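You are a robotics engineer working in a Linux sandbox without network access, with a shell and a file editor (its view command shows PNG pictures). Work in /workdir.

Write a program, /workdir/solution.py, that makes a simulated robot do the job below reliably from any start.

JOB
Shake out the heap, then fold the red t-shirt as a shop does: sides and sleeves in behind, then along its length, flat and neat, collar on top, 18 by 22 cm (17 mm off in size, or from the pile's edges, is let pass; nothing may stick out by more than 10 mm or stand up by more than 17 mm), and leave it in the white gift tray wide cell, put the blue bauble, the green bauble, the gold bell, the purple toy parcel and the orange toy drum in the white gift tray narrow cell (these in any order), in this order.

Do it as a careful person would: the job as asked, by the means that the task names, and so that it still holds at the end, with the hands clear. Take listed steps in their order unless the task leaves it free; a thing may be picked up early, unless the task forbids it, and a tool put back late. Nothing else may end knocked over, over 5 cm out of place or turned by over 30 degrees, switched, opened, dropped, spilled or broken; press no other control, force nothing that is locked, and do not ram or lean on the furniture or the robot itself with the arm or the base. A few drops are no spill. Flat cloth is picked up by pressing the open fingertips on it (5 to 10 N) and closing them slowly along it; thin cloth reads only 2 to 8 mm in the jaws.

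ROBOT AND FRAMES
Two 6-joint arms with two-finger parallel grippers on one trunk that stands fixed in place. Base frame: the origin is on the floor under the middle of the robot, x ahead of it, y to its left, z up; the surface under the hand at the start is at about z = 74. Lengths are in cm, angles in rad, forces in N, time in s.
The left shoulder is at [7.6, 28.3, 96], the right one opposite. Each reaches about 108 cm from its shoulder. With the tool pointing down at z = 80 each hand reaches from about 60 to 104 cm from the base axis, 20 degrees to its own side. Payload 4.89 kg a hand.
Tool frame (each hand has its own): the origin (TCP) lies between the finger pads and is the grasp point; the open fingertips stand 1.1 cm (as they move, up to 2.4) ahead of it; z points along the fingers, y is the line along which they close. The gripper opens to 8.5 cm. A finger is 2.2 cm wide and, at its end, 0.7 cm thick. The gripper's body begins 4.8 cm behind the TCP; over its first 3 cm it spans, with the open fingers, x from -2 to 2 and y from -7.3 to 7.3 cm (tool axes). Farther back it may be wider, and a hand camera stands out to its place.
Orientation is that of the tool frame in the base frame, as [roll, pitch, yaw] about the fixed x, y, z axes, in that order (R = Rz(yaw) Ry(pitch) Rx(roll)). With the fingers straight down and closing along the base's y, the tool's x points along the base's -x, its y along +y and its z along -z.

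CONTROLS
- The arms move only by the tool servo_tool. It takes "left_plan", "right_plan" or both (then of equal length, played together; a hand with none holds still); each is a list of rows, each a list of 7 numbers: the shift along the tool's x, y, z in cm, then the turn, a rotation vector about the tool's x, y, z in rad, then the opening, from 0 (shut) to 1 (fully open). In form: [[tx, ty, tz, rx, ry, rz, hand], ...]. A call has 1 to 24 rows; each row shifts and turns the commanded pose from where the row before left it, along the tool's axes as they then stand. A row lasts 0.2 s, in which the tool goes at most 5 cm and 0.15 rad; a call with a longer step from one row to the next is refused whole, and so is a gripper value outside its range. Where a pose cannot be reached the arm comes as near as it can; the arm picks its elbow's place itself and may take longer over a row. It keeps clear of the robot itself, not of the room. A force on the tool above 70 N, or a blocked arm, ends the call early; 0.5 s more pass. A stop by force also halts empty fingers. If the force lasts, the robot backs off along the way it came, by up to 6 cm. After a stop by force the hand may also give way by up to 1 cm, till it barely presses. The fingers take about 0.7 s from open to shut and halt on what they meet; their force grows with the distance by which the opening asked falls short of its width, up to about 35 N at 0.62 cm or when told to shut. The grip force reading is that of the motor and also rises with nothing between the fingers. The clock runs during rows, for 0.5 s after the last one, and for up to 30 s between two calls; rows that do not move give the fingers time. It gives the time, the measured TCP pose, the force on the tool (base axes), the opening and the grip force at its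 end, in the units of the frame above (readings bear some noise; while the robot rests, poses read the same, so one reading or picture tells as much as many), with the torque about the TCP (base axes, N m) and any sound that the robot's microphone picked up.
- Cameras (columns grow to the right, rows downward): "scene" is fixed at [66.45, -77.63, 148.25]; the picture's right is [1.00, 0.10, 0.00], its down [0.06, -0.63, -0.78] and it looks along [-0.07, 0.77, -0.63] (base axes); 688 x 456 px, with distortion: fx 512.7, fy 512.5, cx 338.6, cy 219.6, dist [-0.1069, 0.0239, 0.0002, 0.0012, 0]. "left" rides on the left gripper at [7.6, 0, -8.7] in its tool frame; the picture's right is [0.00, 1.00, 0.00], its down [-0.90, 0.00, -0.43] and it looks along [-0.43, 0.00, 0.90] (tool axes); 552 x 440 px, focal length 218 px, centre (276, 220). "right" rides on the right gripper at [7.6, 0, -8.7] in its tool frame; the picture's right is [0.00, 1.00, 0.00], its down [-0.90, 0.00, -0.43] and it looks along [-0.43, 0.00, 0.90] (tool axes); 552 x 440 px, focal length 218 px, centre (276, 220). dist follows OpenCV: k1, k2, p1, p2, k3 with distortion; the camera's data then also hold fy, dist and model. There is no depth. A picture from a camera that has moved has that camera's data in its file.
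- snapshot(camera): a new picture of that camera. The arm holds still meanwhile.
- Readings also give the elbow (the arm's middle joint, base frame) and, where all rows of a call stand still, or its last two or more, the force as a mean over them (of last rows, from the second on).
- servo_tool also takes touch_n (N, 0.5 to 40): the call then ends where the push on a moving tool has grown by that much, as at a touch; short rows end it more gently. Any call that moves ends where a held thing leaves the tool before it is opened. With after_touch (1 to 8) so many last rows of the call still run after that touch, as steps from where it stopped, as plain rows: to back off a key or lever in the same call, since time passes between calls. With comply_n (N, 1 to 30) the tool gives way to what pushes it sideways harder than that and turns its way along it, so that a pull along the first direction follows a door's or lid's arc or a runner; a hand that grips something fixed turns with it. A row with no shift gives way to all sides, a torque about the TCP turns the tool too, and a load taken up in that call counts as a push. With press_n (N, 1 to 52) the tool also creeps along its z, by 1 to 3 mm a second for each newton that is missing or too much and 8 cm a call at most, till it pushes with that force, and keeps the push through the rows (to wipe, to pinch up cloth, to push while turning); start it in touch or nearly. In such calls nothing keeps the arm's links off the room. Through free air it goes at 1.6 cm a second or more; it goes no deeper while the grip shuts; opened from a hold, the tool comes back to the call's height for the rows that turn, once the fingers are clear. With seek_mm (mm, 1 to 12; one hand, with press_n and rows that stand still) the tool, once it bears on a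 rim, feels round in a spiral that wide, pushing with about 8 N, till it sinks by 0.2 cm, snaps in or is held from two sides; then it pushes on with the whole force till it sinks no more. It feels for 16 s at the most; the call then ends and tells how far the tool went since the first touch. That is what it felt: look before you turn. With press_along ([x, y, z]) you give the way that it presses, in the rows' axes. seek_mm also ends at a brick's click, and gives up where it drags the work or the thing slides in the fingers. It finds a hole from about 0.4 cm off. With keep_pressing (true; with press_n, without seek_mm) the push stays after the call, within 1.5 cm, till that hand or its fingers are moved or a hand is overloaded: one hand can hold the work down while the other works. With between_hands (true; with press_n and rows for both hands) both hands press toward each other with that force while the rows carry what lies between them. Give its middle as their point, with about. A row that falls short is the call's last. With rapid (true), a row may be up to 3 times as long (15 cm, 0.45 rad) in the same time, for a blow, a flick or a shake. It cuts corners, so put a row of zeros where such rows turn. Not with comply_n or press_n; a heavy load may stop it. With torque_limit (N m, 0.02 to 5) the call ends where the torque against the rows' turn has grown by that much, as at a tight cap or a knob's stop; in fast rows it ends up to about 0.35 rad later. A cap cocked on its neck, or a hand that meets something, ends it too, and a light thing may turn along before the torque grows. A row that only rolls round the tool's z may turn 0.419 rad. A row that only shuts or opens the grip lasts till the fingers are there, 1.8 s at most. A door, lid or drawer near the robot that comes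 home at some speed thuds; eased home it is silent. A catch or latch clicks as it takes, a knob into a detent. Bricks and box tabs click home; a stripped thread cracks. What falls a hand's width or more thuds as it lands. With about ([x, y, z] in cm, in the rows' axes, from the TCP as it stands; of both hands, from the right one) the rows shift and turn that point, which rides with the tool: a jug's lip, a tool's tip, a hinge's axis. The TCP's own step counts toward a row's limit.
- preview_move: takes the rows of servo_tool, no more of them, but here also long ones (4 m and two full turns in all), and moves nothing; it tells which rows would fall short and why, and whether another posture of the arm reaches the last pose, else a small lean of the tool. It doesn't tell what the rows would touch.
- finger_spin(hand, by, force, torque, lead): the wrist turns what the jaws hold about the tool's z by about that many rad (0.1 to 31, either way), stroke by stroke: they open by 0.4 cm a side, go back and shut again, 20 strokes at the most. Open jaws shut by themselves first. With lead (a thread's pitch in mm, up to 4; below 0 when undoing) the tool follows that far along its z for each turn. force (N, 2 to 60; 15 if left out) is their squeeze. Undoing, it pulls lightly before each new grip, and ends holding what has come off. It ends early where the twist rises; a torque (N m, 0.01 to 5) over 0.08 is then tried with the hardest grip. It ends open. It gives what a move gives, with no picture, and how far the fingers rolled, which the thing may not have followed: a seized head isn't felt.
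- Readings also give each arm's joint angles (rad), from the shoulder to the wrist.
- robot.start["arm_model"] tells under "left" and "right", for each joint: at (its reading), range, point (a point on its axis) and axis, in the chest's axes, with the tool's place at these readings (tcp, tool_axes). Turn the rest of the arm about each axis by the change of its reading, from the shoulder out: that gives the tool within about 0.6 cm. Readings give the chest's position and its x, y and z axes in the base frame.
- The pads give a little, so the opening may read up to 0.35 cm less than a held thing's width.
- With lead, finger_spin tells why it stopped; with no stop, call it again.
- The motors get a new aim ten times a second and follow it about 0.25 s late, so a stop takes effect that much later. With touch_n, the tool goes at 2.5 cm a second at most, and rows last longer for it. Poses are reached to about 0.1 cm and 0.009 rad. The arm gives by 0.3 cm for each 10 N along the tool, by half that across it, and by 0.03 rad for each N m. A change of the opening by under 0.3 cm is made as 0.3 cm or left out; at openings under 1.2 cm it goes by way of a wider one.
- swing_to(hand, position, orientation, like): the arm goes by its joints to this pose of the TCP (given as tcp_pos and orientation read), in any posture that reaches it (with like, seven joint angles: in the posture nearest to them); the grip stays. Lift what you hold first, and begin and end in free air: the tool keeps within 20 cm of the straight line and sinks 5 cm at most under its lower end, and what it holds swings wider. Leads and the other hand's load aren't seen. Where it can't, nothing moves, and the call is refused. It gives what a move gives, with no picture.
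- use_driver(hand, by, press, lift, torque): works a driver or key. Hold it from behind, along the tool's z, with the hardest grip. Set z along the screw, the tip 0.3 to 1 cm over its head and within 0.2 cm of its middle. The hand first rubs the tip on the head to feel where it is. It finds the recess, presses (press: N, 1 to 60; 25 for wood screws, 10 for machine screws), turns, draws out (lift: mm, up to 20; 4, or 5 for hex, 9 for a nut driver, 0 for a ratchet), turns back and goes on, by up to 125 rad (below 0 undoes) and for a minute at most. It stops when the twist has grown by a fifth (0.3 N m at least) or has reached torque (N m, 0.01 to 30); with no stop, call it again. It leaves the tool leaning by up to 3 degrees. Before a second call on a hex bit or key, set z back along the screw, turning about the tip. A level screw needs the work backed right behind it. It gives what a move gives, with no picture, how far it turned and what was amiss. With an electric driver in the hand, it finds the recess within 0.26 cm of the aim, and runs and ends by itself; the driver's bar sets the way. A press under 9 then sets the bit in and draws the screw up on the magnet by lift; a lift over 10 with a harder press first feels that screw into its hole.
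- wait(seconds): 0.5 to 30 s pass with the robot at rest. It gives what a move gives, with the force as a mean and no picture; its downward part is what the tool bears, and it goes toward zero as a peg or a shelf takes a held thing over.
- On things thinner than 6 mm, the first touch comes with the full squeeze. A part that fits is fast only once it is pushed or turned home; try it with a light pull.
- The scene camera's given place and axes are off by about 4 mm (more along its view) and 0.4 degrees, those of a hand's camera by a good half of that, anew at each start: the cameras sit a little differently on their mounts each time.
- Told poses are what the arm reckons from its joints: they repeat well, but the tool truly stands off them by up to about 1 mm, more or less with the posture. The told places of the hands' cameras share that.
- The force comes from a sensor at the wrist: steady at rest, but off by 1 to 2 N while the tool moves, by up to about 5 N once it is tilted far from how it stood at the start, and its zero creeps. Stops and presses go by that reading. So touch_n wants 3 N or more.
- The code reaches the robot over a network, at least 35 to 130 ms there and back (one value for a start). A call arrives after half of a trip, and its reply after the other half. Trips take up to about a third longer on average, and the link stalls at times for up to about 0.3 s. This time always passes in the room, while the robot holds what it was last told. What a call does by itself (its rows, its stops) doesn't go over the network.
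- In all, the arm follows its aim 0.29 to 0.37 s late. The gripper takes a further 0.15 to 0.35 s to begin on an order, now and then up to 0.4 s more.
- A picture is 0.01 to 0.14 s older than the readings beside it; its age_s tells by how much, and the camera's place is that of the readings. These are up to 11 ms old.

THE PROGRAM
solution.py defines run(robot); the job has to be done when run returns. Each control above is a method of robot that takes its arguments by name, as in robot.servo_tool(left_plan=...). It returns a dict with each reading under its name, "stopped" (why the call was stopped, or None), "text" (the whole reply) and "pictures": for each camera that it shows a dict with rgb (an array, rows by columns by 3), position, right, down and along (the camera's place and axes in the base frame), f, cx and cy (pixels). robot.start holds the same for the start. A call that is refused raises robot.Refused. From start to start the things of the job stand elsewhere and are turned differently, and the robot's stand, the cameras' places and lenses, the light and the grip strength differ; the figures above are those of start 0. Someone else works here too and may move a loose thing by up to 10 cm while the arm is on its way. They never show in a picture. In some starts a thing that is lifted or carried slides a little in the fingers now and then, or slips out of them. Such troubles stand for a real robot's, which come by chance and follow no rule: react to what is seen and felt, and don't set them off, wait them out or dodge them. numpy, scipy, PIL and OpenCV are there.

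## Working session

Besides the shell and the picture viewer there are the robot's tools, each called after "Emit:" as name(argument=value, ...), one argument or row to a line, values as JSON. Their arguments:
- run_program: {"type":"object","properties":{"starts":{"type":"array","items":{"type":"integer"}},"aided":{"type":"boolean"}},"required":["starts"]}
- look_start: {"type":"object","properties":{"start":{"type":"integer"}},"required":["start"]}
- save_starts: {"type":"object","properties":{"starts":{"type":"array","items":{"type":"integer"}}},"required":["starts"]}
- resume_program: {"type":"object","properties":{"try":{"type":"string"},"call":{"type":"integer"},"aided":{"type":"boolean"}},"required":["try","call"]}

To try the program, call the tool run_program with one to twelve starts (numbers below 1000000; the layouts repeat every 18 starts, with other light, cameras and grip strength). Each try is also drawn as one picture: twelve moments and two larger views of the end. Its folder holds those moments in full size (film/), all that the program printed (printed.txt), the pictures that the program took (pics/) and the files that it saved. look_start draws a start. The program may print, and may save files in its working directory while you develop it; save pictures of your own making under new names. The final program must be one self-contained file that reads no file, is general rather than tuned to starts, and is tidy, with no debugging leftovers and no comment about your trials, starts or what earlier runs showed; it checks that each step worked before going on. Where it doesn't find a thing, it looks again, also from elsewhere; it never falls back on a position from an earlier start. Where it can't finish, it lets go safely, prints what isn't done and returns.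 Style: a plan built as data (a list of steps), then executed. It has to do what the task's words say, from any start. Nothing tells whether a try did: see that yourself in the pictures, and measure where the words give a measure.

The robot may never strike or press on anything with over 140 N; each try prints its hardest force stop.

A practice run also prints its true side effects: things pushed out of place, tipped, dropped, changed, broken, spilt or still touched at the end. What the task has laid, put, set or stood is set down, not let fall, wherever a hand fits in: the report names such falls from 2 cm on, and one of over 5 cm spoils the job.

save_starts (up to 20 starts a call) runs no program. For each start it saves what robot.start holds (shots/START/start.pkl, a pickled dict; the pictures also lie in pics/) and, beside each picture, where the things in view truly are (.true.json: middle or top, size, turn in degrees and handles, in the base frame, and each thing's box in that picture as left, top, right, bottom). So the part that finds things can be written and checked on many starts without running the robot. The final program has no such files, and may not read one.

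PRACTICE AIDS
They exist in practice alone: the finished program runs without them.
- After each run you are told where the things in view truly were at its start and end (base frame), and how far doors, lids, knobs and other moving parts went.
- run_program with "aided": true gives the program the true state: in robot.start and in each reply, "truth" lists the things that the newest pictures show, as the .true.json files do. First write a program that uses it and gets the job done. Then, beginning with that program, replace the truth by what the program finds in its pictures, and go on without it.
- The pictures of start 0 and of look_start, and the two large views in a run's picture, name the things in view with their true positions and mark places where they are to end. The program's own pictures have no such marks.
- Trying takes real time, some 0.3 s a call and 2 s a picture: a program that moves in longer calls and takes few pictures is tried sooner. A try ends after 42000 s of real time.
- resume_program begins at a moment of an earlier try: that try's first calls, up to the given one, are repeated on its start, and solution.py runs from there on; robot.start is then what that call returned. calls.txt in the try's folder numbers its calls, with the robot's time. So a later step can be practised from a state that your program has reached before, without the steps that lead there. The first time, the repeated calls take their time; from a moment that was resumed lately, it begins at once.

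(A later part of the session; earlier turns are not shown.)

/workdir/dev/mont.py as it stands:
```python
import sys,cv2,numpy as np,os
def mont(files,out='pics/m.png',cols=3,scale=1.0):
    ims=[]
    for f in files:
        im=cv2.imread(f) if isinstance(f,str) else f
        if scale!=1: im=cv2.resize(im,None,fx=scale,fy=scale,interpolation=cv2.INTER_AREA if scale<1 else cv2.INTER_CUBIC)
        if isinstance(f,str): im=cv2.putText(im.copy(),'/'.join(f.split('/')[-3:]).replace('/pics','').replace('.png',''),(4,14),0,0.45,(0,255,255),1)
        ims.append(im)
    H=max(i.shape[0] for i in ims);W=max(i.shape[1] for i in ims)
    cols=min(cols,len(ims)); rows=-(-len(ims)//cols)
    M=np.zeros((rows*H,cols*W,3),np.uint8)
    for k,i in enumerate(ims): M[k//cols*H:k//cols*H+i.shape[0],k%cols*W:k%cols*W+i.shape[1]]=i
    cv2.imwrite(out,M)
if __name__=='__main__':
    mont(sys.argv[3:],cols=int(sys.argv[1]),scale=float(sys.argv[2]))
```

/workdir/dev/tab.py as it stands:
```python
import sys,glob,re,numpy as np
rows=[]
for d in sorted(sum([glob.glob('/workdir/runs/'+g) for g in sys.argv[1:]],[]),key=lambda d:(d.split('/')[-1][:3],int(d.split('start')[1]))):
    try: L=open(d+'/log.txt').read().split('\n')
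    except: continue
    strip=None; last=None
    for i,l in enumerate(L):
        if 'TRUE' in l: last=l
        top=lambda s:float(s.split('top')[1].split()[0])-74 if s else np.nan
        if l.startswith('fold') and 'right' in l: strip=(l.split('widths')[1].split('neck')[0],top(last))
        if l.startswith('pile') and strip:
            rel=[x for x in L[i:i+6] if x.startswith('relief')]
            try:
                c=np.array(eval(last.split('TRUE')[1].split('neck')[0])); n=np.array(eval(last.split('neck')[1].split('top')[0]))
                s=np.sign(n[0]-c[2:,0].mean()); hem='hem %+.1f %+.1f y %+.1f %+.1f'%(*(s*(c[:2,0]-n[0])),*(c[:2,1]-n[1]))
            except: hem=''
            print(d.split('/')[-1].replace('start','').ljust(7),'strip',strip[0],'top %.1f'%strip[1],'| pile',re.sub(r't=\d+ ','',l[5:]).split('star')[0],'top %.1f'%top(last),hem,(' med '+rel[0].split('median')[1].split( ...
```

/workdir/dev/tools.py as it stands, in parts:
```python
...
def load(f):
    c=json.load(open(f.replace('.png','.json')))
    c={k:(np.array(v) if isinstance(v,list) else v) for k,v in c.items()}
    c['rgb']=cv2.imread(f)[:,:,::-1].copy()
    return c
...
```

View /workdir/pics/m_piles.png

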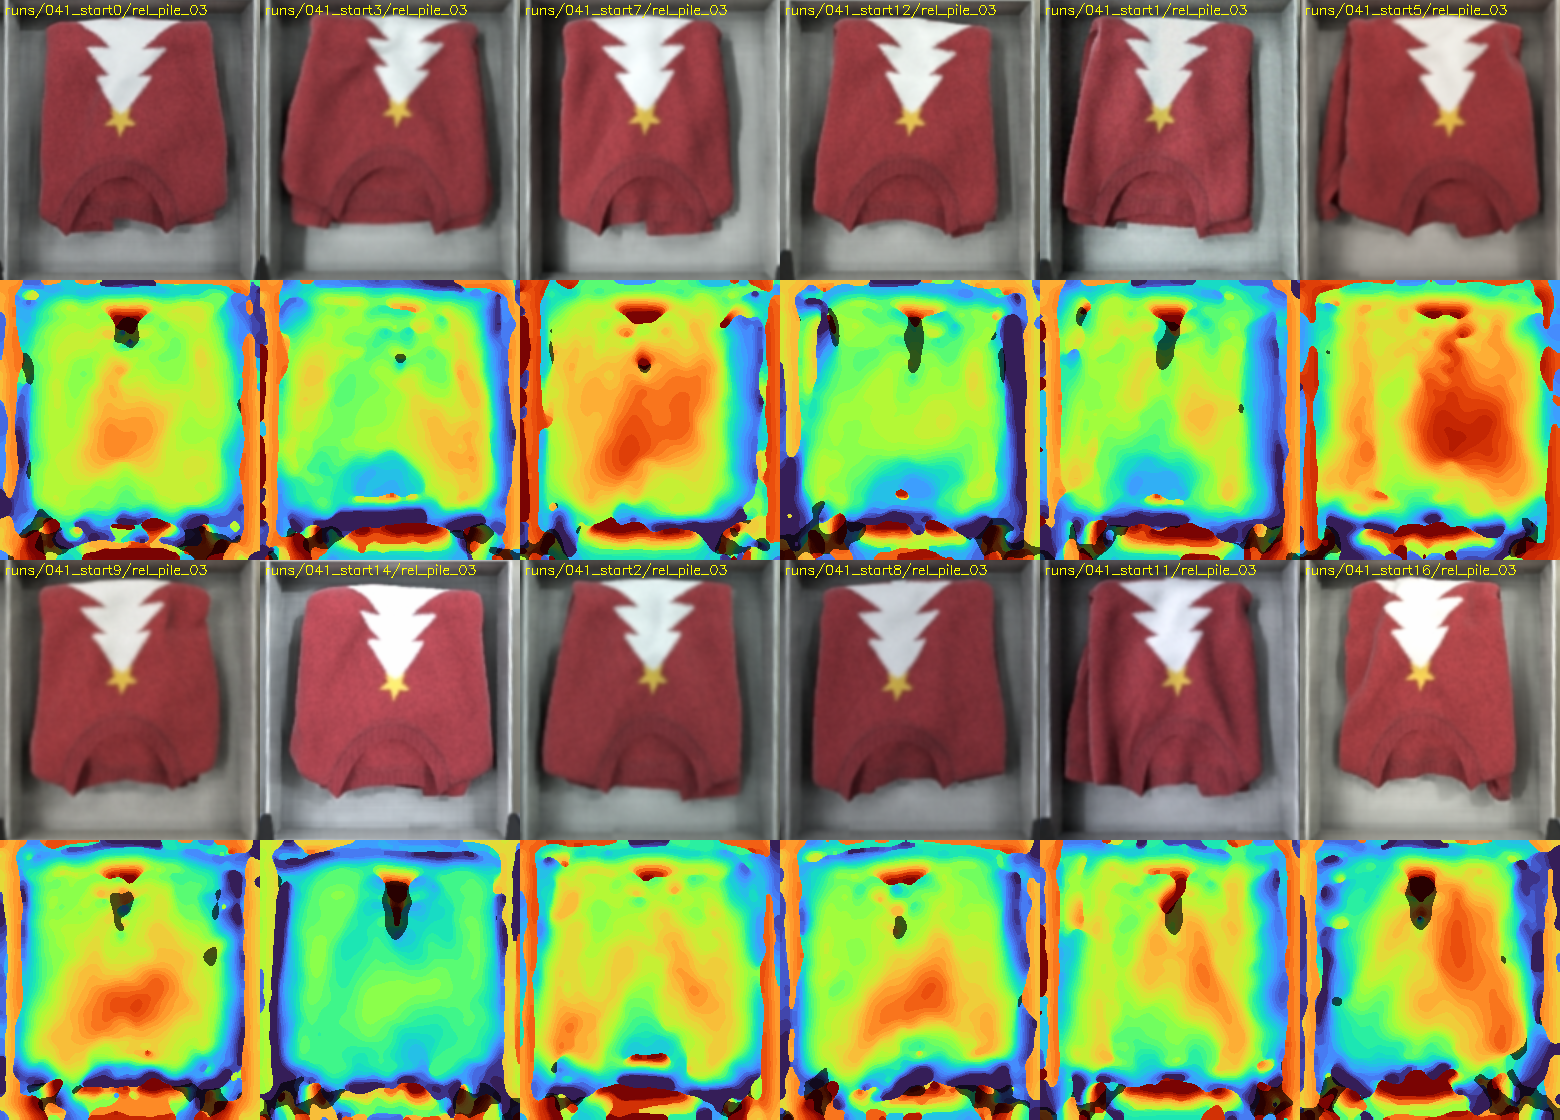

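View /workdir/pics/m.png

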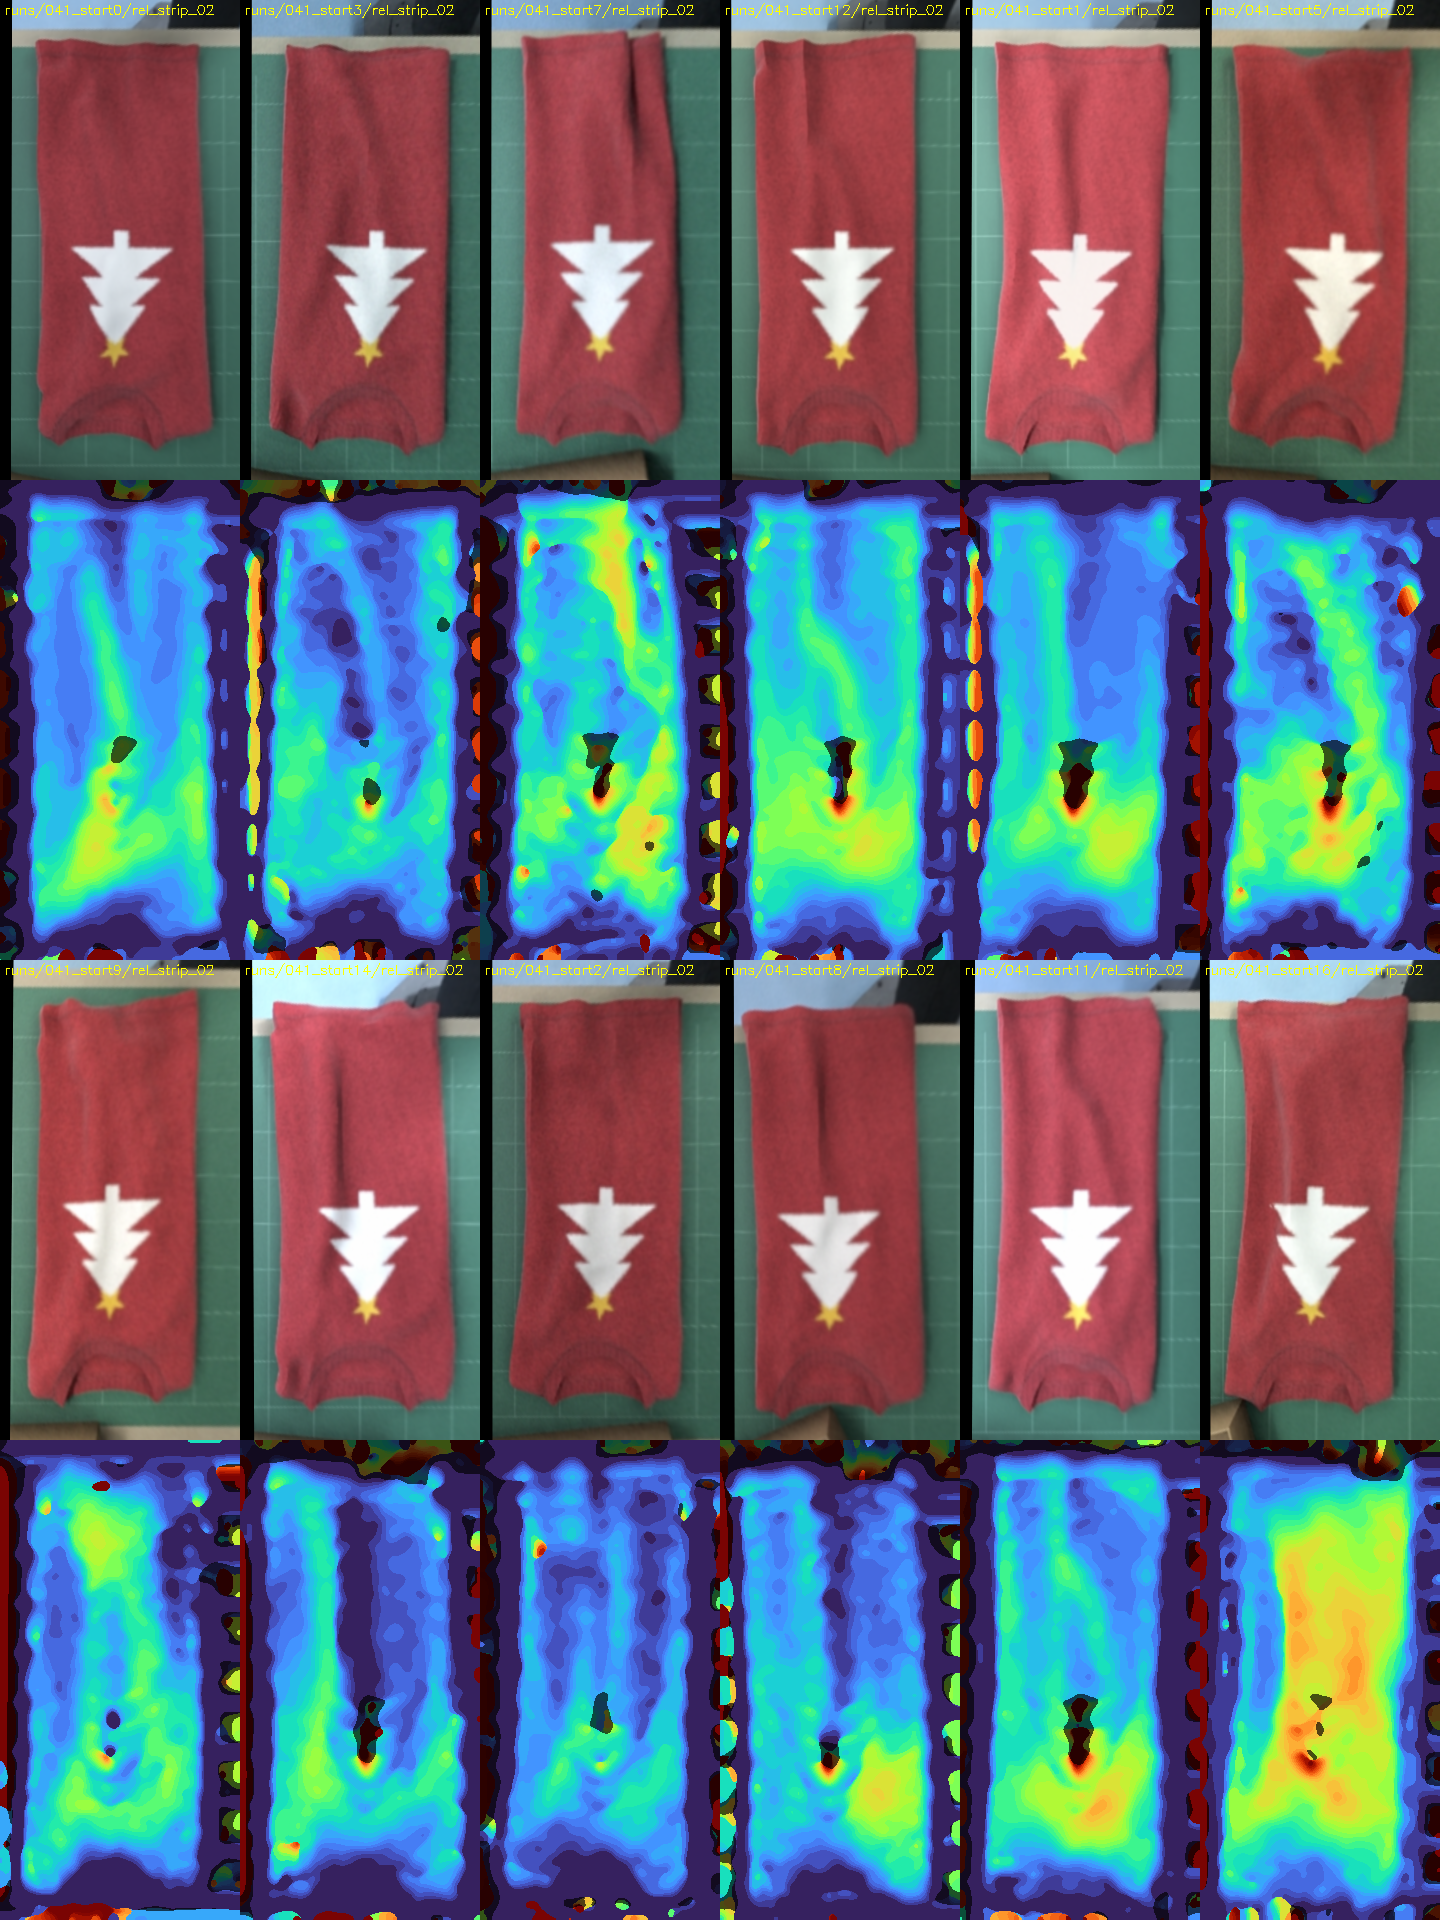

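```bash
cd /workdir && cat src/x_hang.py | head -50; ls runs/041_start0/pics | head -60 | tr '\n' ' '; for s in 0 3 12 1 14 2 11; do echo "== $s"; grep -A1 -E "^   (hung)" runs/041_start$s/log.txt | cut -c1-260; grep -B1 -E "^(fold.*right|pile)" runs/041_start$s/log.txt | grep TRUE | cut -c1-200; done; python3 dev/tab.py '027_*'
```

```text
INSET, PITCH, TWISTS, TWIST, BITE, PAT = 4.3, 0.4, (), 0.0, 7.0, True
def run(robot):
    job = Job(robot); self = job; arms = job.arms
    job.mat = Mat(Chart(arms.picture("right"), (65, -26), (45, 60), height=0))
    log("mat", job.mat.centre)
    lay = Lay(job.see_shirt(), np.array([-1.0, 0.07]))
    cell = np.array([66, 23.6])
    side = np.sign(normal(lay.down)[1])
    spots = {h: (lay.place(lay.side(s, 0.5) - s * INSET, lay.collar + TOP_HALF + 0.6), lay.down, -s * normal(lay.down))
             for h, s in zip(HANDS, (side, -side))}
    self.pinch(spots, width=BITE, force=8.0, depth=0.7, pitch=PITCH)
    way = np.sign(lay.down[0])
    for hand in HANDS:
        self.grasp[hand] = turn([0, 0, -bearing(way * lay.down)]) @ self.grasp[hand]
    apart, middle = self.apart() + 0.2, (arms.spot("left") + arms.spot("right")) / 2
    log("apart", apart)
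    self.carry_level([(middle, 14), (middle, 28), (cell - 9 * way * AHEAD, 28)], apart)
    arms.picture("left"); arms.truth()
    base = dict(self.grasp)
    for twist in TWISTS:
        for h, s in zip(HANDS, (1, -1)):
            self.grasp[h] = turn([-s * twist, 0, 0]) @ base[h]
        self.carry_level([(cell - 9 * way * AHEAD, 28)], apart)
        log("twist", twist); arms.picture("left"); arms.truth()
    self.carry_level([(cell + way * x * AHEAD, height) for x, height in
                      ((-9, 22.5), (-12, 22.2), (-11.5, 20.5), (-8, 17.8), (0, 11.5), (7.0, 5.5), (9.8 - (BITE - 4) * 0.4, 2.0))], apart, step=3.0)
    arms.say("laid")
    self.release(2.4)
    def views():
        self.view_from("left", (*(cell + (6, -4)), 94), fingers_down(0, -0.3))
        self.view_from("left", (*(cell + (6, 4)), 94), fingers_down(0, -0.3))
        self.view_from("left", (*(cell + (6, 0)), 100), fingers_down(0, -0.3))
        arms.truth()
    views()
    if PAT:
        R = fingers_down()
        for dx, dy in ((-9.5, -6.5), (-9.5, 0), (-9.5, 6.5), (4, 6.5), (4, -6.5)):
            spot = cell + (dx, dy)
            arms.move({"left": [(tcp_over(spot, 5, R), R, 2.0)]})
            arms.move({"left": [(tcp_over(spot, 0.3, R),)]}, step=0.5, touch_n=6)
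            arms.say("pat")
            arms.move({"left": [(tcp_over(spot, 5, R),)]})
        views()
000_left.json 000_left.png 000_right.json 000_right.png 000_scene.json 000_scene.png 002_right.json 002_right.png 004_right.json 004_right.png 005_scene.json 005_scene.png 015_scene.json 015_scene.png 019_left.json 019_left.png 038_right.json 038_right.png 039_scene.json 039_scene.png 057_right.json 057_right.png 058_scene.json 058_scene.png 070_right.json 070_right.png 072_scene.json 072_scene.png 084_right.json 084_right.png 085_scene.json 085_scene.png 087_right.json 087_right.png 089_right.json 089_right.png 091_right.json 091_right.png 092_scene.json 092_scene.png 094_left.json 094_left.png 102_scene.json 102_scene.png 103_left.json 103_left.png 118_left.json 118_left.png 119_scene.json 119_scene.png 121_left.json 121_left.png 123_left.json 123_left.png 125_left.json 125_left.png 126_scene.json 126_scene.png 130_right.json 130_right.png == 0
   hung t=166/2221 l[64.9, 27.5, 107.3] F[1, -1, -1] o=0.77 g=24 r[64.9, 19.2, 107.0] F[0, 0, 0] o=0.72 g=27
     TRUE [[64.6, 27.0, 85.3], [62.7, 22.0, 84.5], [66.2, 26.9, 94.9], [63.9, 21.9, 92.1]] neck [66.3, 21.6, 88.2] top 108.0 open 0.09 corners [[62.9, 16.0, 96.4], [69.4, 14.6, 89.5], [69.0, 31.9, 89.4], [61.5, 31.6, 85.8]] c [64.9, 23.7, 97.3]
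     TRUE [[32.2, -16.9, 74.2], [31.7, -21.7, 74.2], [64.8, -14.4, 74.7], [66.9, -22.2, 74.1]] neck [73.3, -19.6, 74.2] top 76.7 open 0.49 corners [[31.9, -27.1, 74.9], [74.7, -24.9, 74.3], [72.5, -8.
     TRUE [[64.8, 27.1, 75.2], [65.1, 20.8, 75.7], [56.8, 26.9, 75.9], [59.0, 21.9, 75.6]] neck [63.7, 22.3, 76.0] top 78.0 open 0.26 corners [[44.4, 15.1, 75.7], [63.3, 14.7, 76.8], [63.7, 32.4, 75.5
== 3
   hung t=235/2917 l[74.6, 28.1, 107.3] F[0, 0, -1] o=0.81 g=41 r[74.9, 19.2, 106.7] F[1, -1, -3] o=0.69 g=36
     TRUE [[73.8, 27.9, 84.6], [73.8, 18.4, 84.2], [75.4, 26.3, 94.1], [74.2, 20.9, 93.2]] neck [76.8, 24.3, 88.5] top 108.0 open 0.11 corners [[71.0, 15.7, 84.6], [79.0, 14.4, 92.7], [80.0, 32.2, 90.4], [70.4, 33.2, 86.9]] c [74.8, 24.0, 97.5]
     TRUE [[41.2, -18.4, 74.2], [41.2, -24.0, 74.2], [74.1, -17.1, 75.0], [74.6, -25.8, 74.1]] neck [83.2, -20.7, 74.2] top 76.2 open 0.51 corners [[80.8, -30.0, 75.3], [83.1, -11.8, 74.5], [42.3, -11
     TRUE [[75.8, 28.2, 75.3], [74.8, 16.3, 76.4], [68.3, 25.0, 75.7], [67.2, 20.3, 74.9]] neck [73.0, 23.4, 75.0] top 77.8 open 0.29 corners [[74.3, 13.3, 75.0], [74.3, 32.9, 75.5], [53.9, 32.2, 75.6
== 12
   hung t=226/2793 l[74.8, 27.7, 107.3] F[0, 0, -1] o=0.67 g=20 r[74.8, 19.5, 107.1] F[0, 0, -1] o=0.77 g=20
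     TRUE [[73.8, 26.8, 84.2], [72.3, 20.7, 85.2], [76.3, 27.0, 95.3], [74.9, 17.3, 93.9]] neck [76.2, 22.2, 88.1] top 107.9 open 0.1 corners [[71.7, 16.0, 85.3], [81.0, 15.8, 90.2], [78.6, 30.8, 91.1], [70.4, 31.6, 85.3]] c [74.9, 23.5, 97.5]
     TRUE [[40.7, -17.5, 74.2], [41.9, -21.9, 74.2], [75.4, -14.8, 74.5], [75.2, -26.5, 74.1]] neck [83.7, -18.8, 74.2] top 76.5 open 0.48 corners [[42.0, -27.8, 74.2], [83.4, -27.2, 75.4], [83.4, -10
     TRUE [[76.2, 28.1, 75.0], [72.9, 18.4, 76.0], [66.8, 27.6, 75.9], [67.3, 17.3, 75.5]] neck [74.1, 22.6, 75.3] top 77.8 open 0.26 corners [[73.6, 14.2, 75.4], [74.3, 32.4, 75.4], [54.8, 32.0, 75.6
== 1
   hung t=228/2984 l[64.8, 23.0, 107.4] F[0, -4, -1] o=0.73 g=18 r[64.8, 14.2, 107.3] F[-1, 3, 1] o=0.73 g=18
     TRUE [[65.3, 22.2, 84.7], [63.8, 13.3, 85.0], [65.9, 21.6, 94.3], [64.7, 12.6, 95.3]] neck [66.1, 16.9, 88.6] top 107.6 open 0.09 corners [[69.5, 9.8, 89.8], [70.8, 23.8, 89.3], [61.0, 25.6, 85.3], [60.2, 10.0, 85.5]] c [64.9, 18.1, 97.6]
     TRUE [[31.9, -21.8, 74.2], [32.0, -28.9, 74.3], [67.5, -23.1, 74.5], [65.6, -32.5, 74.2]] neck [73.8, -27.0, 74.2] top 76.6 open 0.5 corners [[73.0, -35.6, 75.1], [73.5, -18.1, 75.0], [32.2, -16.
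     TRUE [[65.8, 22.5, 75.3], [64.7, 12.2, 75.8], [57.7, 21.3, 75.8], [55.9, 12.2, 75.4]] neck [63.4, 16.6, 75.0] top 77.7 open 0.27 corners [[64.0, 7.9, 75.2], [65.5, 26.5, 75.6], [44.4, 26.6, 75.2]
== 14
   hung t=213/2614 l[70.1, 24.0, 107.3] F[-1, -1, 1] o=0.66 g=28 r[69.9, 13.7, 107.4] F[-1, 1, 1] o=0.66 g=15
     TRUE [[69.3, 22.6, 84.3], [69.7, 14.7, 84.8], [71.6, 20.6, 93.5], [70.5, 17.2, 92.8]] neck [72.1, 17.9, 87.9] top 107.4 open 0.1 corners [[73.3, 8.8, 90.1], [73.8, 28.5, 89.0], [66.2, 26.5, 85.1], [65.5, 12.7, 88.0]] c [70.0, 19.0, 97.1]
     TRUE [[33.9, -25.2, 74.2], [35.0, -31.7, 74.5], [67.5, -22.3, 74.5], [67.8, -30.9, 74.1]] neck [75.6, -26.9, 74.2] top 76.6 open 0.52 corners [[34.2, -36.2, 74.1], [74.6, -35.3, 75.9], [74.3, -17
     TRUE [[71.0, 22.3, 75.2], [69.3, 11.5, 76.2], [63.2, 21.5, 76.3], [63.2, 17.2, 76.0]] neck [69.6, 18.6, 76.6] top 77.5 open 0.28 corners [[50.1, 10.7, 76.0], [69.8, 11.0, 74.6], [70.7, 26.6, 75.5
== 2
   hung t=160/2018 l[65.1, 28.0, 107.2] F[-1, -3, -1] o=0.69 g=27 r[65.0, 19.1, 107.3] F[1, 3, 1] o=0.64 g=26
     TRUE [[63.7, 27.0, 84.3], [63.9, 18.2, 85.5], [65.7, 26.5, 92.5], [65.0, 19.4, 94.3]] neck [67.2, 23.3, 88.2] top 108.0 open 0.1 corners [[69.1, 13.8, 90.3], [70.0, 31.0, 90.5], [61.0, 31.3, 84.9], [59.8, 14.9, 86.1]] c [65.0, 23.2, 97.4]
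     TRUE [[32.1, -20.4, 74.2], [33.2, -26.9, 74.2], [67.0, -17.6, 74.5], [65.4, -28.3, 74.1]] neck [74.2, -22.6, 74.2] top 76.3 open 0.48 corners [[32.7, -31.2, 75.4], [72.9, -32.3, 74.9], [74.0, -14
     TRUE [[66.1, 28.0, 75.1], [65.1, 17.5, 75.4], [60.2, 26.1, 75.4], [57.3, 19.7, 75.2]] neck [63.9, 24.0, 75.1] top 78.0 open 0.27 corners [[43.8, 15.8, 75.3], [62.6, 13.3, 76.7], [65.3, 32.9, 74.6
== 11
   hung t=250/3151 l[59.5, 13.3, 107.2] F[1, -4, 0] o=0.80 g=21 r[59.8, 4.5, 107.5] F[-1, 3, 1] o=0.71 g=14
     TRUE [[58.3, 11.1, 83.6], [60.0, 5.0, 85.4], [60.5, 12.0, 94.2], [57.9, 8.2, 94.6]] neck [61.9, 9.7, 88.2] top 108.0 open 0.1 corners [[56.5, 0.6, 86.9], [65.6, 1.5, 89.7], [65.6, 15.7, 89.4], [55.2, 14.9, 87.9]] c [59.8, 8.6, 97.4]
     TRUE [[25.6, -29.4, 74.2], [26.4, -33.8, 74.2], [62.0, -30.1, 75.0], [57.5, -34.7, 74.1]] neck [68.1, -32.2, 74.2] top 77.0 open 0.48 corners [[26.3, -40.3, 75.1], [67.0, -41.4, 74.7], [67.9, -24
     TRUE [[60.8, 12.6, 75.3], [59.3, 1.3, 75.7], [52.9, 11.7, 75.7], [51.1, 8.3, 74.9]] neck [59.3, 9.9, 75.7] top 77.9 open 0.27 corners [[39.4, 0.7, 75.0], [58.5, -2.0, 76.3], [60.2, 16.5, 75.7], [
027_0   strip  16.9 16.1 15.7 16.1 16.5  top 3.5 | pile len 21.9 width 17.26 widths 16.0 16.4 16.9 17.1 16.9  top 5.2 hem +1.9 +0.2 y +2.2 -3.7 
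027_2   strip  16.6 16.2 15.8 16.1 16.8  top 3.3 | pile len 21.1 width 17.99 widths 15.8 16.2 16.7 17.8 17.45  top 5.3 hem +1.4 -2.0 y +1.8 -4.2 
027_4   strip  16.35 15.1 15.15 15.7 16.3  top 4.0 | pile len 21.0 width 18.2 widths 18.3 17.7 16.6 16.3 15.65  top 5.3 hem -2.5 +1.4 y -1.6 +5.5 
027_6   strip  17.3 16.7 16.1 16.3 16.1  top 3.0 | pile len 22.6 width 16.8 widths 16.1 16.3 16.7 16.7 16.8  top 4.9 hem -1.4 -0.5 y +1.8 -0.3 
027_7   strip  15.9 15.7 15.3 15.7 16.1  top 3.5 | pile len 22.1 width 16.73 widths 15.5 15.7 16.0 16.5 16.1  top 5.8 hem +3.5 -1.4 y +2.0 -3.2 
027_8   strip  16.3 15.7 15.9 16.3 16.7  top 3.1 | pile len 22.3 width 19.34 widths 14.75 15.5 16.7 19.0 18.75  top 4.4 hem +0.3 -3.3 y +6.7 -2.4 
027_9   strip  16.5 16.7 16.7 16.9 16.5  top 3.2 | pile len 22.1 width 17.2 widths 16.2 16.4 16.75 16.9 16.7  top 4.7 hem +0.6 -0.7 y +2.9 -2.4 
027_12  strip  16.2 15.65 15.3 15.7 16.3  top 2.9 | pile len 22.2 width 17.94 widths 15.2 15.8 16.6 17.2 17.8  top 4.6 hem +1.8 -2.0 y +1.0 -6.6 
027_13  strip  17.3 16.25 15.1 15.7 16.45  top 4.5 | pile len 23.3 width 16.4 widths 14.2 15.1 15.7 16.3 16.4  top 5.4 hem -2.2 -4.3 y -0.3 -3.8 
027_14  strip  17.3 16.2 15.9 16.2 16.5  top 3.2 | pile len 21.7 width 18.4 widths 15.3 16.0 17.25 18.1 18.5  top 4.6 hem -0.8 -0.2 y +2.0 -3.2 
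027_16  strip  17.2 16.7 16.35 16.2 16.5  top 2.4 | pile len 22.0 width 18.6 widths 15.9 16.7 17.4 18.1 18.1  top 4.8 hem +0.1 +0.2 y +0.3 -1.7 
027_17  strip  17.6 17.0 16.7 16.5 16.2  top 2.8 | pile len 21.4 width 18.67 widths 15.9 17.1 17.9 18.4 18.0  top 5.1 hem -1.8 -1.2 y +5.7 +0.5 
```

```bash
cd /workdir && sed -n 1,122p src/x_last.py; df -h /workdir | tail -1; nproc
```

```text
X = dict(inset=4.3, bite=7.0, pitch=0.4, step=3.0, prepat=False, path=TRAY_PATH, share=0.475, force=8.0, rapid=False, lift=31, gain=0.2, post=None)
X.update(VARIANT)
DEV_CLOCK, DEV_PASS = (330, 800), True
from itertools import combinations
class Relief:
    LEVELS = np.arange(0.4, 6.6, 0.15)
    def __init__(self, pictures, centre):
        self.chart = chart = Chart(pictures[-1], centre, (15, 13), 2.8, cell=0.1)
        greys = [np.log(p["rgb"].sum(-1, dtype=np.float32) + 30) for p in pictures]
        scores = []
        for level in self.LEVELS:
            grains = []
            for picture, grey in zip(pictures, greys):
                pixels = pixel_of(picture, np.dstack([chart.places, np.full(chart.seen.shape, TABLE + level)]))
                view = cv2.remap(grey, pixels.astype(np.float32), None, cv2.INTER_LINEAR)
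                grain = cv2.GaussianBlur(view, (0, 0), 0.8) - cv2.GaussianBlur(view, (0, 0), 4)
                grains.append(grain / np.sqrt(cv2.GaussianBlur(grain ** 2, (0, 0), 3) + 1e-5))
            scores.append(cv2.GaussianBlur(np.mean([a * b for a, b in combinations(grains, 2)], 0), (0, 0), 6))
        self.height, self.sure = self.LEVELS[np.argmax(scores, 0)], np.max(scores, 0)
        self.inner = (cv2.erode(chart.opened(chart.red & chart.seen, 0.3).astype(np.uint8), disc(6)) > 0) & (self.sure > 0.25)
        self.smooth = ndimage.median_filter(self.height, 7)
        best = np.unravel_index(np.argmax(self.smooth * self.inner), self.inner.shape)
        self.peak, self.top, self.usual = chart.places[best], self.smooth[best], np.median(self.height[self.inner])
def views(work, tag=""):
    pictures = [work.view_from("left", (*(work.tray.wide + d[:2]), d[2]), fingers_down(0, -0.3)) for d in ((6, -4, 94), (6, 4, 94), (6, 0, 100))]
    r = Relief(pictures, work.tray.wide)
    true = [t["top_z"] for t in work.robot.snapshot(camera="scene").get("truth", []) or [] if t["name"] == "red t-shirt"]
    log("relief", tag, "top", r.top, "median", r.usual, "pct", np.percentile(r.height[r.inner], [10, 90, 98]), "at", r.peak - work.tray.wide, "true", np.array(true) - 74, "sure", r.inner.sum() / 100)
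    v = cv2.applyColorMap(np.clip((r.height - 0.4) / 5.2 * 255, 0, 255).astype(np.uint8), cv2.COLORMAP_TURBO)
    v[r.sure < 0.25] //= 3
    _N.append(0)
    cv2.imwrite("rel_%02d.png" % len(_N), np.vstack([r.chart.rgb[10:270, :, ::-1].astype(np.uint8), v[10:270]]) if r.peak is not None else v)
    return r
def press_at(work, spot, force, width=2.0, yaw=0.0):
    axes = fingers_down(yaw)
    work.move({"left": [(tcp_over(work.spot("left"), max(8, work.height("left")), work.axes("left")),), (tcp_over(spot, 8, axes), axes, width), (tcp_over(spot, 6, axes),)]})
    work.move({"left": [(tcp_over(spot, 0.0, axes),)]}, step=0.5, touch_n=force)
    work.say("press")
    work.move({"left": [(tcp_over(spot, 9, axes),)]})
def spread_at(work, self, centre, apart, by, force=4.0, width=6.0):
    across = normal(work.tray.along)
    spots = {h: centre + s * apart / 2 * across for h, s in zip(HANDS, (1, -1))}
    axes = {h: self.stance(h, Grip(spots[h], work.tray.along, None), 0.4)[0] for h in HANDS}
    work.move({h: [work.raised(h), (tcp_over(spots[h], 10, axes[h]), axes[h], width), (tcp_over(spots[h], 6, axes[h]),)] for h in HANDS})
    work.move({h: [(tcp_over(spots[h], 0.3, axes[h]),)] for h in HANDS}, step=0.5, touch_n=force)
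    work.say("spread down")
    work.move({h: [(work.tcp(h) + (*(s * by * across), 0),)] for h, s in zip(HANDS, (1, -1))}, step=0.5)
    work.say("spread out")
    work.move({h: [(work.tcp(h) + (0, 0, 8),)] for h in HANDS})
def post1(work, self, r):
    def measure(tag):
        with suppress(Trouble):
            self.check_pile()
        return views(work, tag)
    press_at(work, r.peak, 20)
    r = views(work, "pressed peak")
    way = np.sign(self.lay.down[0]) * work.tray.along
    spread_at(work, self, work.tray.wide - 3 * way, 11, 1.0)
    r = measure("spread shoulders")
    spread_at(work, self, work.tray.wide + 7 * way, 11, 1.0)
    r = measure("spread fold")
def post2(work, self, r):
    def measure(tag):
        with suppress(Trouble):
            self.check_pile()
        return views(work, tag)
    way = np.sign(self.lay.down[0]) * work.tray.along
    spread_at(work, self, work.tray.wide + 8 * way, 11, 1.4, width=5.0)
    r = measure("spread fold")
    spread_at(work, self, work.tray.wide - 3 * way, 12, 1.5, width=7.0)
    r = measure("spread shoulders")
    press_at(work, r.peak, 10, width=5.0, yaw=0.0)
    r = measure("pressed peak")
    spread_at(work, self, work.tray.wide - 3 * way, 8, 1.0, width=7.0)
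    r = measure("spread shoulders inner")
    spread_at(work, self, work.tray.wide + 2 * way, 12, 1.5, width=7.0)
    r = measure("spread middle")
def last(work, self):
    lay = self.lay = Lay(work.see_shirt(), np.array([-1.0, 0.0])).straightened()
    log("X", {k: v for k, v in X.items() if k in VARIANT}, "strip", *[lay.width(s) for s in (0.1, 0.3, 0.5, 0.7, 0.9)])
    side = np.sign(normal(lay.down)[1])
    if X["prepat"]:
        axes = fingers_down(np.pi / 2)
        for s in (1, -1):
            for share in (0.16, 0.35, 0.72, 0.9):
                spot = lay.place(lay.side(s, share) - s * 0.8, lay.collar + share * lay.length)
                work.move({"right": [(tcp_over(work.spot("right"), 6, work.axes("right")),), (tcp_over(spot, 6, axes), axes, 2.0), (tcp_over(spot, 4, axes),)]})
                work.move({"right": [(tcp_over(spot, -1.0, axes),)]}, step=0.5, touch_n=20)
        work.move({"right": [(tcp_over(work.spot("right"), 8, axes),)]})
        lay = self.lay = Lay(work.see_shirt(), lay.down)
        log("strip", *[lay.width(s) for s in (0.1, 0.3, 0.5, 0.7, 0.9)])
    work.find_tray()
    way = np.sign(lay.down[0])
    twist = bearing(work.tray.along) - bearing(way * lay.down)
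    self.pinch([{h: Grip(lay.place(lay.side(s, 0.5) - s * X["inset"], lay.collar + X["share"] * lay.length), lay.down, np.zeros(2), twist)
                 for h, s in zip(HANDS, (side, -side))}], width=X["bite"], force=X["force"], pitch=X["pitch"])
    apart, middle = np.linalg.norm(self.span()) + X["gain"], work.spot("right") + self.span() / 2
    onward, across = way * work.tray.along, normal(work.tray.along)
    first = X["path"][0][0]
    self.carry_level([(middle, 14), (middle, X["lift"]), (work.tray.wide + first * onward, X["lift"])], apart * across)
    work.picture("left"); work.truth()
    path = [(work.tray.wide + x * onward, height) for x, height in [(first, X["lift"] - 3), *X["path"]]]
    if X["rapid"]:
        ways = self.along({h: [(spot + sd * apart * across / 2, height) for spot, height in path] for h, sd in zip(HANDS, (1, -1))}, self.grasp)
        work.move(ways, step=X["rapid"], rapid=True)
    else:
        self.carry_level(path, apart * across, step=X["step"])
    work.say("laid")
    self.release()
    if X.get("pat", True):
        self.pat([work.tray.wide + 9.5 * onward + y * across for y in (-6.5, 0, 6.5)])
    else:
        work.move({h: [(work.tcp(h) + (0, 0, 8),)] for h in HANDS})
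    with suppress(Trouble):
        self.check_pile()
    r = views(work)
    if X["post"]:
        globals()[X["post"]](work, self, r)
def DEVPLAN(plan, work, folder, packer):
    if work.reading["clock"] > 10:
        return [plan[0], Step("last", last, (work, folder), "last", 0)]
    return plan[:6] + [Step("views", views, (work,), "views", 0)] + plan[6:]
/dev/vda        252G  2.1G   80G   3% /
2
```

```bash
cd /workdir && python3 - <<'E'
import glob,json,cv2,numpy as np,sys
sys.path.insert(0,'dev')
from mont import mont
ims=[]
for s in (0,3,12,1,14,2):
    d=f'runs/041_start{s}/pics'
    fs=sorted(glob.glob(d+'/*.png'))
    # find scene followed by left (hang)
    for a,b in zip(fs,fs[1:]):
        if 'scene' in a and 'left' in b and int(b.split('/')[-1][:3])==int(a.split('/')[-1][:3])+1 and int(a.split('/')[-1][:3])>60:
            im=cv2.imread(a); j=json.load(open(a.replace('.png','.json')))
            l=json.load(open(b.replace('.png','.json')))
            P=np.array(l['position'])+(8,-4,-18)
            r=P-np.array(j['position']); z=r@np.array(j['along'])
            u=j['cx']+j['f']*(r@np.array(j['right']))/z; v=j['cy']+j['f']*(r@np.array(j['down']))/z
            h=int(22*j['f']/z)
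            im=cv2.copyMakeBorder(im,200,200,200,200,0)
            c=im[int(v)-h+200:int(v)+h+200,int(u)-h+200:int(u)+h+200]
            ims.append(cv2.putText(cv2.resize(c,(440,440),interpolation=cv2.INTER_CUBIC),str(s),(5,20),0,0.7,(0,255,255),2)); print(a)
            break
mont(ims,cols=3)
E
```

```text
runs/041_start0/pics/102_scene.png
runs/041_start3/pics/135_scene.png
runs/041_start12/pics/135_scene.png
runs/041_start1/pics/132_scene.png
runs/041_start14/pics/118_scene.png
runs/041_start2/pics/099_scene.png
```

View /workdir/pics/m.png

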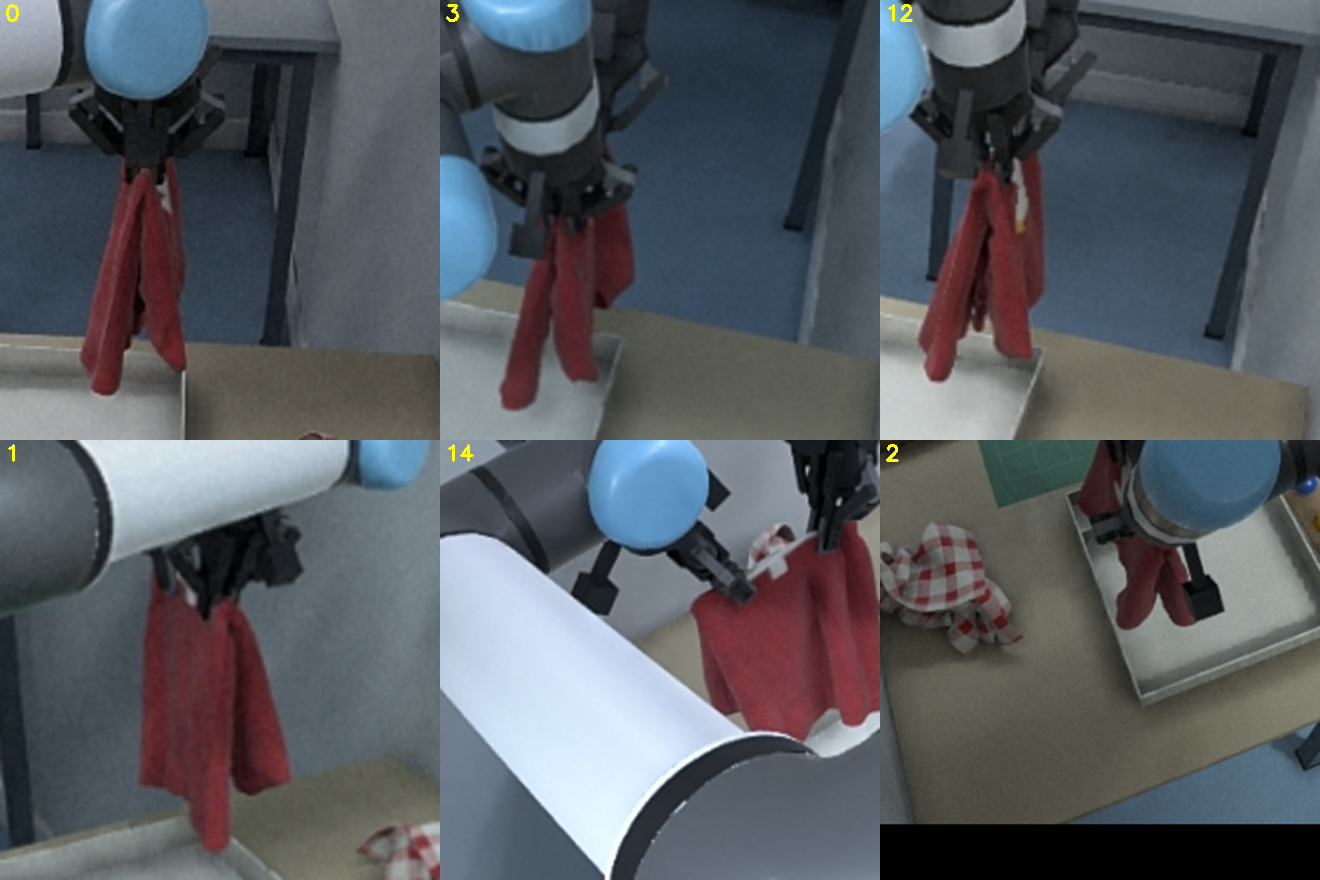

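```bash
cd /workdir && for d in runs/0{1,2,3,4}*; do if grep -q "^X {" $d/log.txt 2>/dev/null; then echo "$(basename $d): $(grep -h '^X {' $d/log.txt | cut -c1-170)"; grep -hE "^(pile|relief)" $d/log.txt | cut -c1-130 | sed 's/^/      /'; fi; done 2>/dev/null | head -90; cat shots/0/pics/*scene*.true.json 2>/dev/null | python3 -c "
import json,sys
d=json.load(sys.stdin)
for t in (d if isinstance(d,list) else d.get('things',d)):
    if 'shirt' in str(t)[:60]: print(t)"
```

```text
030_start0: X {'post': 'post1'} strip 16.9 16.1 15.7 16.1 16.5
      pile t=184 len 22.4 width 17.92 widths 15.8 16.3 17.2 17.6 17.75 star u 0.18 axis [1.0, -0.08]
      relief  top 6.55 median 3.25 pct [2.5, 4.6, 5.05] at [-10.0, -1.3] true [5.0] sure 304.3
      relief pressed peak top 6.4 median 3.4 pct [2.65, 4.6, 5.2] at [-10.3, -1.6] true [5.1] sure 312.27
      pile t=215 len 22.6 width 18.25 widths 15.9 16.5 17.5 18.05 18.0 star u 0.15 axis [1.0, -0.08]
      relief spread shoulders top 6.55 median 3.1 pct [2.5, 4.15, 4.45] at [-10.0, -1.4] true [4.3] sure 321.34
      pile t=234 len 22.3 width 18.3 widths 16.5 17.1 17.7 18.0 18.0 star u 0.18 axis [1.0, -0.08]
      relief spread fold top 6.55 median 3.1 pct [2.5, 4.15, 4.6] at [-10.9, -2.1] true [4.3] sure 314.31
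031_start0: X {'share': 0.468, 'post': 'post2', 'pat': False} strip 16.9 16.1 15.7 16.1 16.4
      pile t=166 len 21.5 width 18.33 widths 15.85 15.9 17.1 17.45 17.25 star u -0.55 axis [1.0, -0.02]
      relief  top 6.25 median 3.85 pct [3.1, 5.5, 6.1] at [0.2, -0.9] true [6.1] sure 218.11
      pile t=185 len 21.3 width 18.4 widths 16.5 16.5 17.55 17.7 17.3 star u -0.67 axis [1.0, 0.0]
      relief spread fold top 6.1 median 3.55 pct [2.8, 5.2, 5.8] at [1.1, -1.1] true [5.8] sure 221.34
      pile t=204 len 21.1 width 19.6 widths 16.7 17.1 18.4 19.1 18.4 star u -1.29 axis [1.0, 0.0]
      relief spread shoulders top 5.2 median 3.1 pct [2.35, 4.6, 5.05] at [0.7, -1.3] true [5.1] sure 233.38
      pile t=217 len 21.2 width 19.53 widths 16.7 17.1 18.4 18.75 18.5 star u -1.12 axis [1.0, 0.02]
      relief pressed peak top 5.05 median 3.25 pct [2.5, 4.45, 4.9] at [0.8, -1.8] true [4.9] sure 234.69
      pile t=236 len 21.3 width 19.93 widths 16.7 17.1 18.85 19.35 18.9 star u -1.14 axis [1.0, 0.02]
      relief spread shoulders inner top 4.9 median 3.1 pct [2.5, 4.3, 4.75] at [1.0, -1.7] true [4.8] sure 238.34
      pile t=255 len 21.3 width 20.0 widths 17.1 17.8 19.5 19.5 19.1 star u -1.74 axis [1.0, 0.0]
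      relief spread middle top 4.75 median 2.95 pct [2.2, 4.3, 4.6] at [0.5, -1.9] true [4.6] sure 248.6
033_start14: X {'stages': (2, 3, 4, 5, 6, 7, 8, 9, 10), 'shots': True}
034_start14: X {'stretch': 1.5}
035_start14: X {'stretch': 0.0}
036_start14: X {'stretch': 2.2, 'before': True, 'widths': (18.6, 18.2), 'shoulder': [(3, 5), (8, 11), (15.5, 18), (17.5, 18), (17.3, 15.5), (14, 13.3), (10, 10.3), (5.5, 6.5), (2.5, 3
      relief top 2.35 median 0.4 pct [0.1, 1.6, 1.9] at [66.01, -22.25]
      relief top 2.95 median 1.0 pct [0.25, 1.75, 2.35] at [70.71, -33.99]
037_start14: X {'stretch': 2.0, 'before': True, 'names': ('left',), 'stages': (2, 3, 4, 5, 6, 7, 8, 9, 10, 11), 'shots': True, 'widths': (17.6, 17.2)}
      relief top 1.75 median 0.25 pct [0.1, 0.7, 1.0] at [37.01, -33.35]
      relief top 2.2 median 0.25 pct [0.1, 1.3, 1.6] at [35.4, -22.74]
038_start14: X {'stretch': 2.0, 'names': ('left', 'right'), 'widths': (17.8, 17.2), 'shoulder': [(3, 5), (8, 11), (14.5, 17.5), (16.5, 17.5), (16.5, 14), (13, 11.5), (10, 9), (5.5, 5.
      relief top 1.6 median 0.1 pct [-0.2, 1.15, 1.45] at [35.28, -16.88]
      relief top 3.1 median 1.3 pct [0.4, 2.65, 2.95] at [44.43, -23.28]
039_start14: X {'stretch': 2.0, 'widths': (17.3, 16.8), 'shoulder': [(3, 5), (8, 11), (14.5, 17), (16.3, 17), (16.3, 14.8), (13, 13), (10, 10.3), (5.5, 6.3), (2.5, 3.3)], 'hem': [(2, 
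      relief top 2.95 median 1.0 pct [0.25, 1.9, 2.65] at [67.76, -25.67]
040_start14: X {'stretch': 2.0, 'widths': (16.8, 16.0), 'shoulder': [(3, 5), (8, 11), (14.5, 17), (16.3, 17), (16.3, 14.8), (13, 13), (10, 10.3), (5.5, 6.3), (2.5, 3.3)], 'hem': [(2, 
      relief top 3.55 median 1.9 pct [0.85, 2.65, 3.4] at [63.87, -24.17]
{'name': 'red t-shirt', 'centre': [50.0, -19.2, 77.6], 'corners': [[47.4, -29.7, 74.8], [59.2, -24.9, 77.1], [52.9, -10.1, 74.2], [41.7, -13.5, 75.1]], 'top_z': 86.2, 'own_corners': [[43.8, -19.6, 74.1], [49.0, -19.1, 74.1], [53.7, -28.8, 74.1], [45.5, -12.3, 74.1]], 'lies_open': 0.18, 'neck': [56.6, -20.7, 75.0], 'box': [233, 271, 328, 381]}
```

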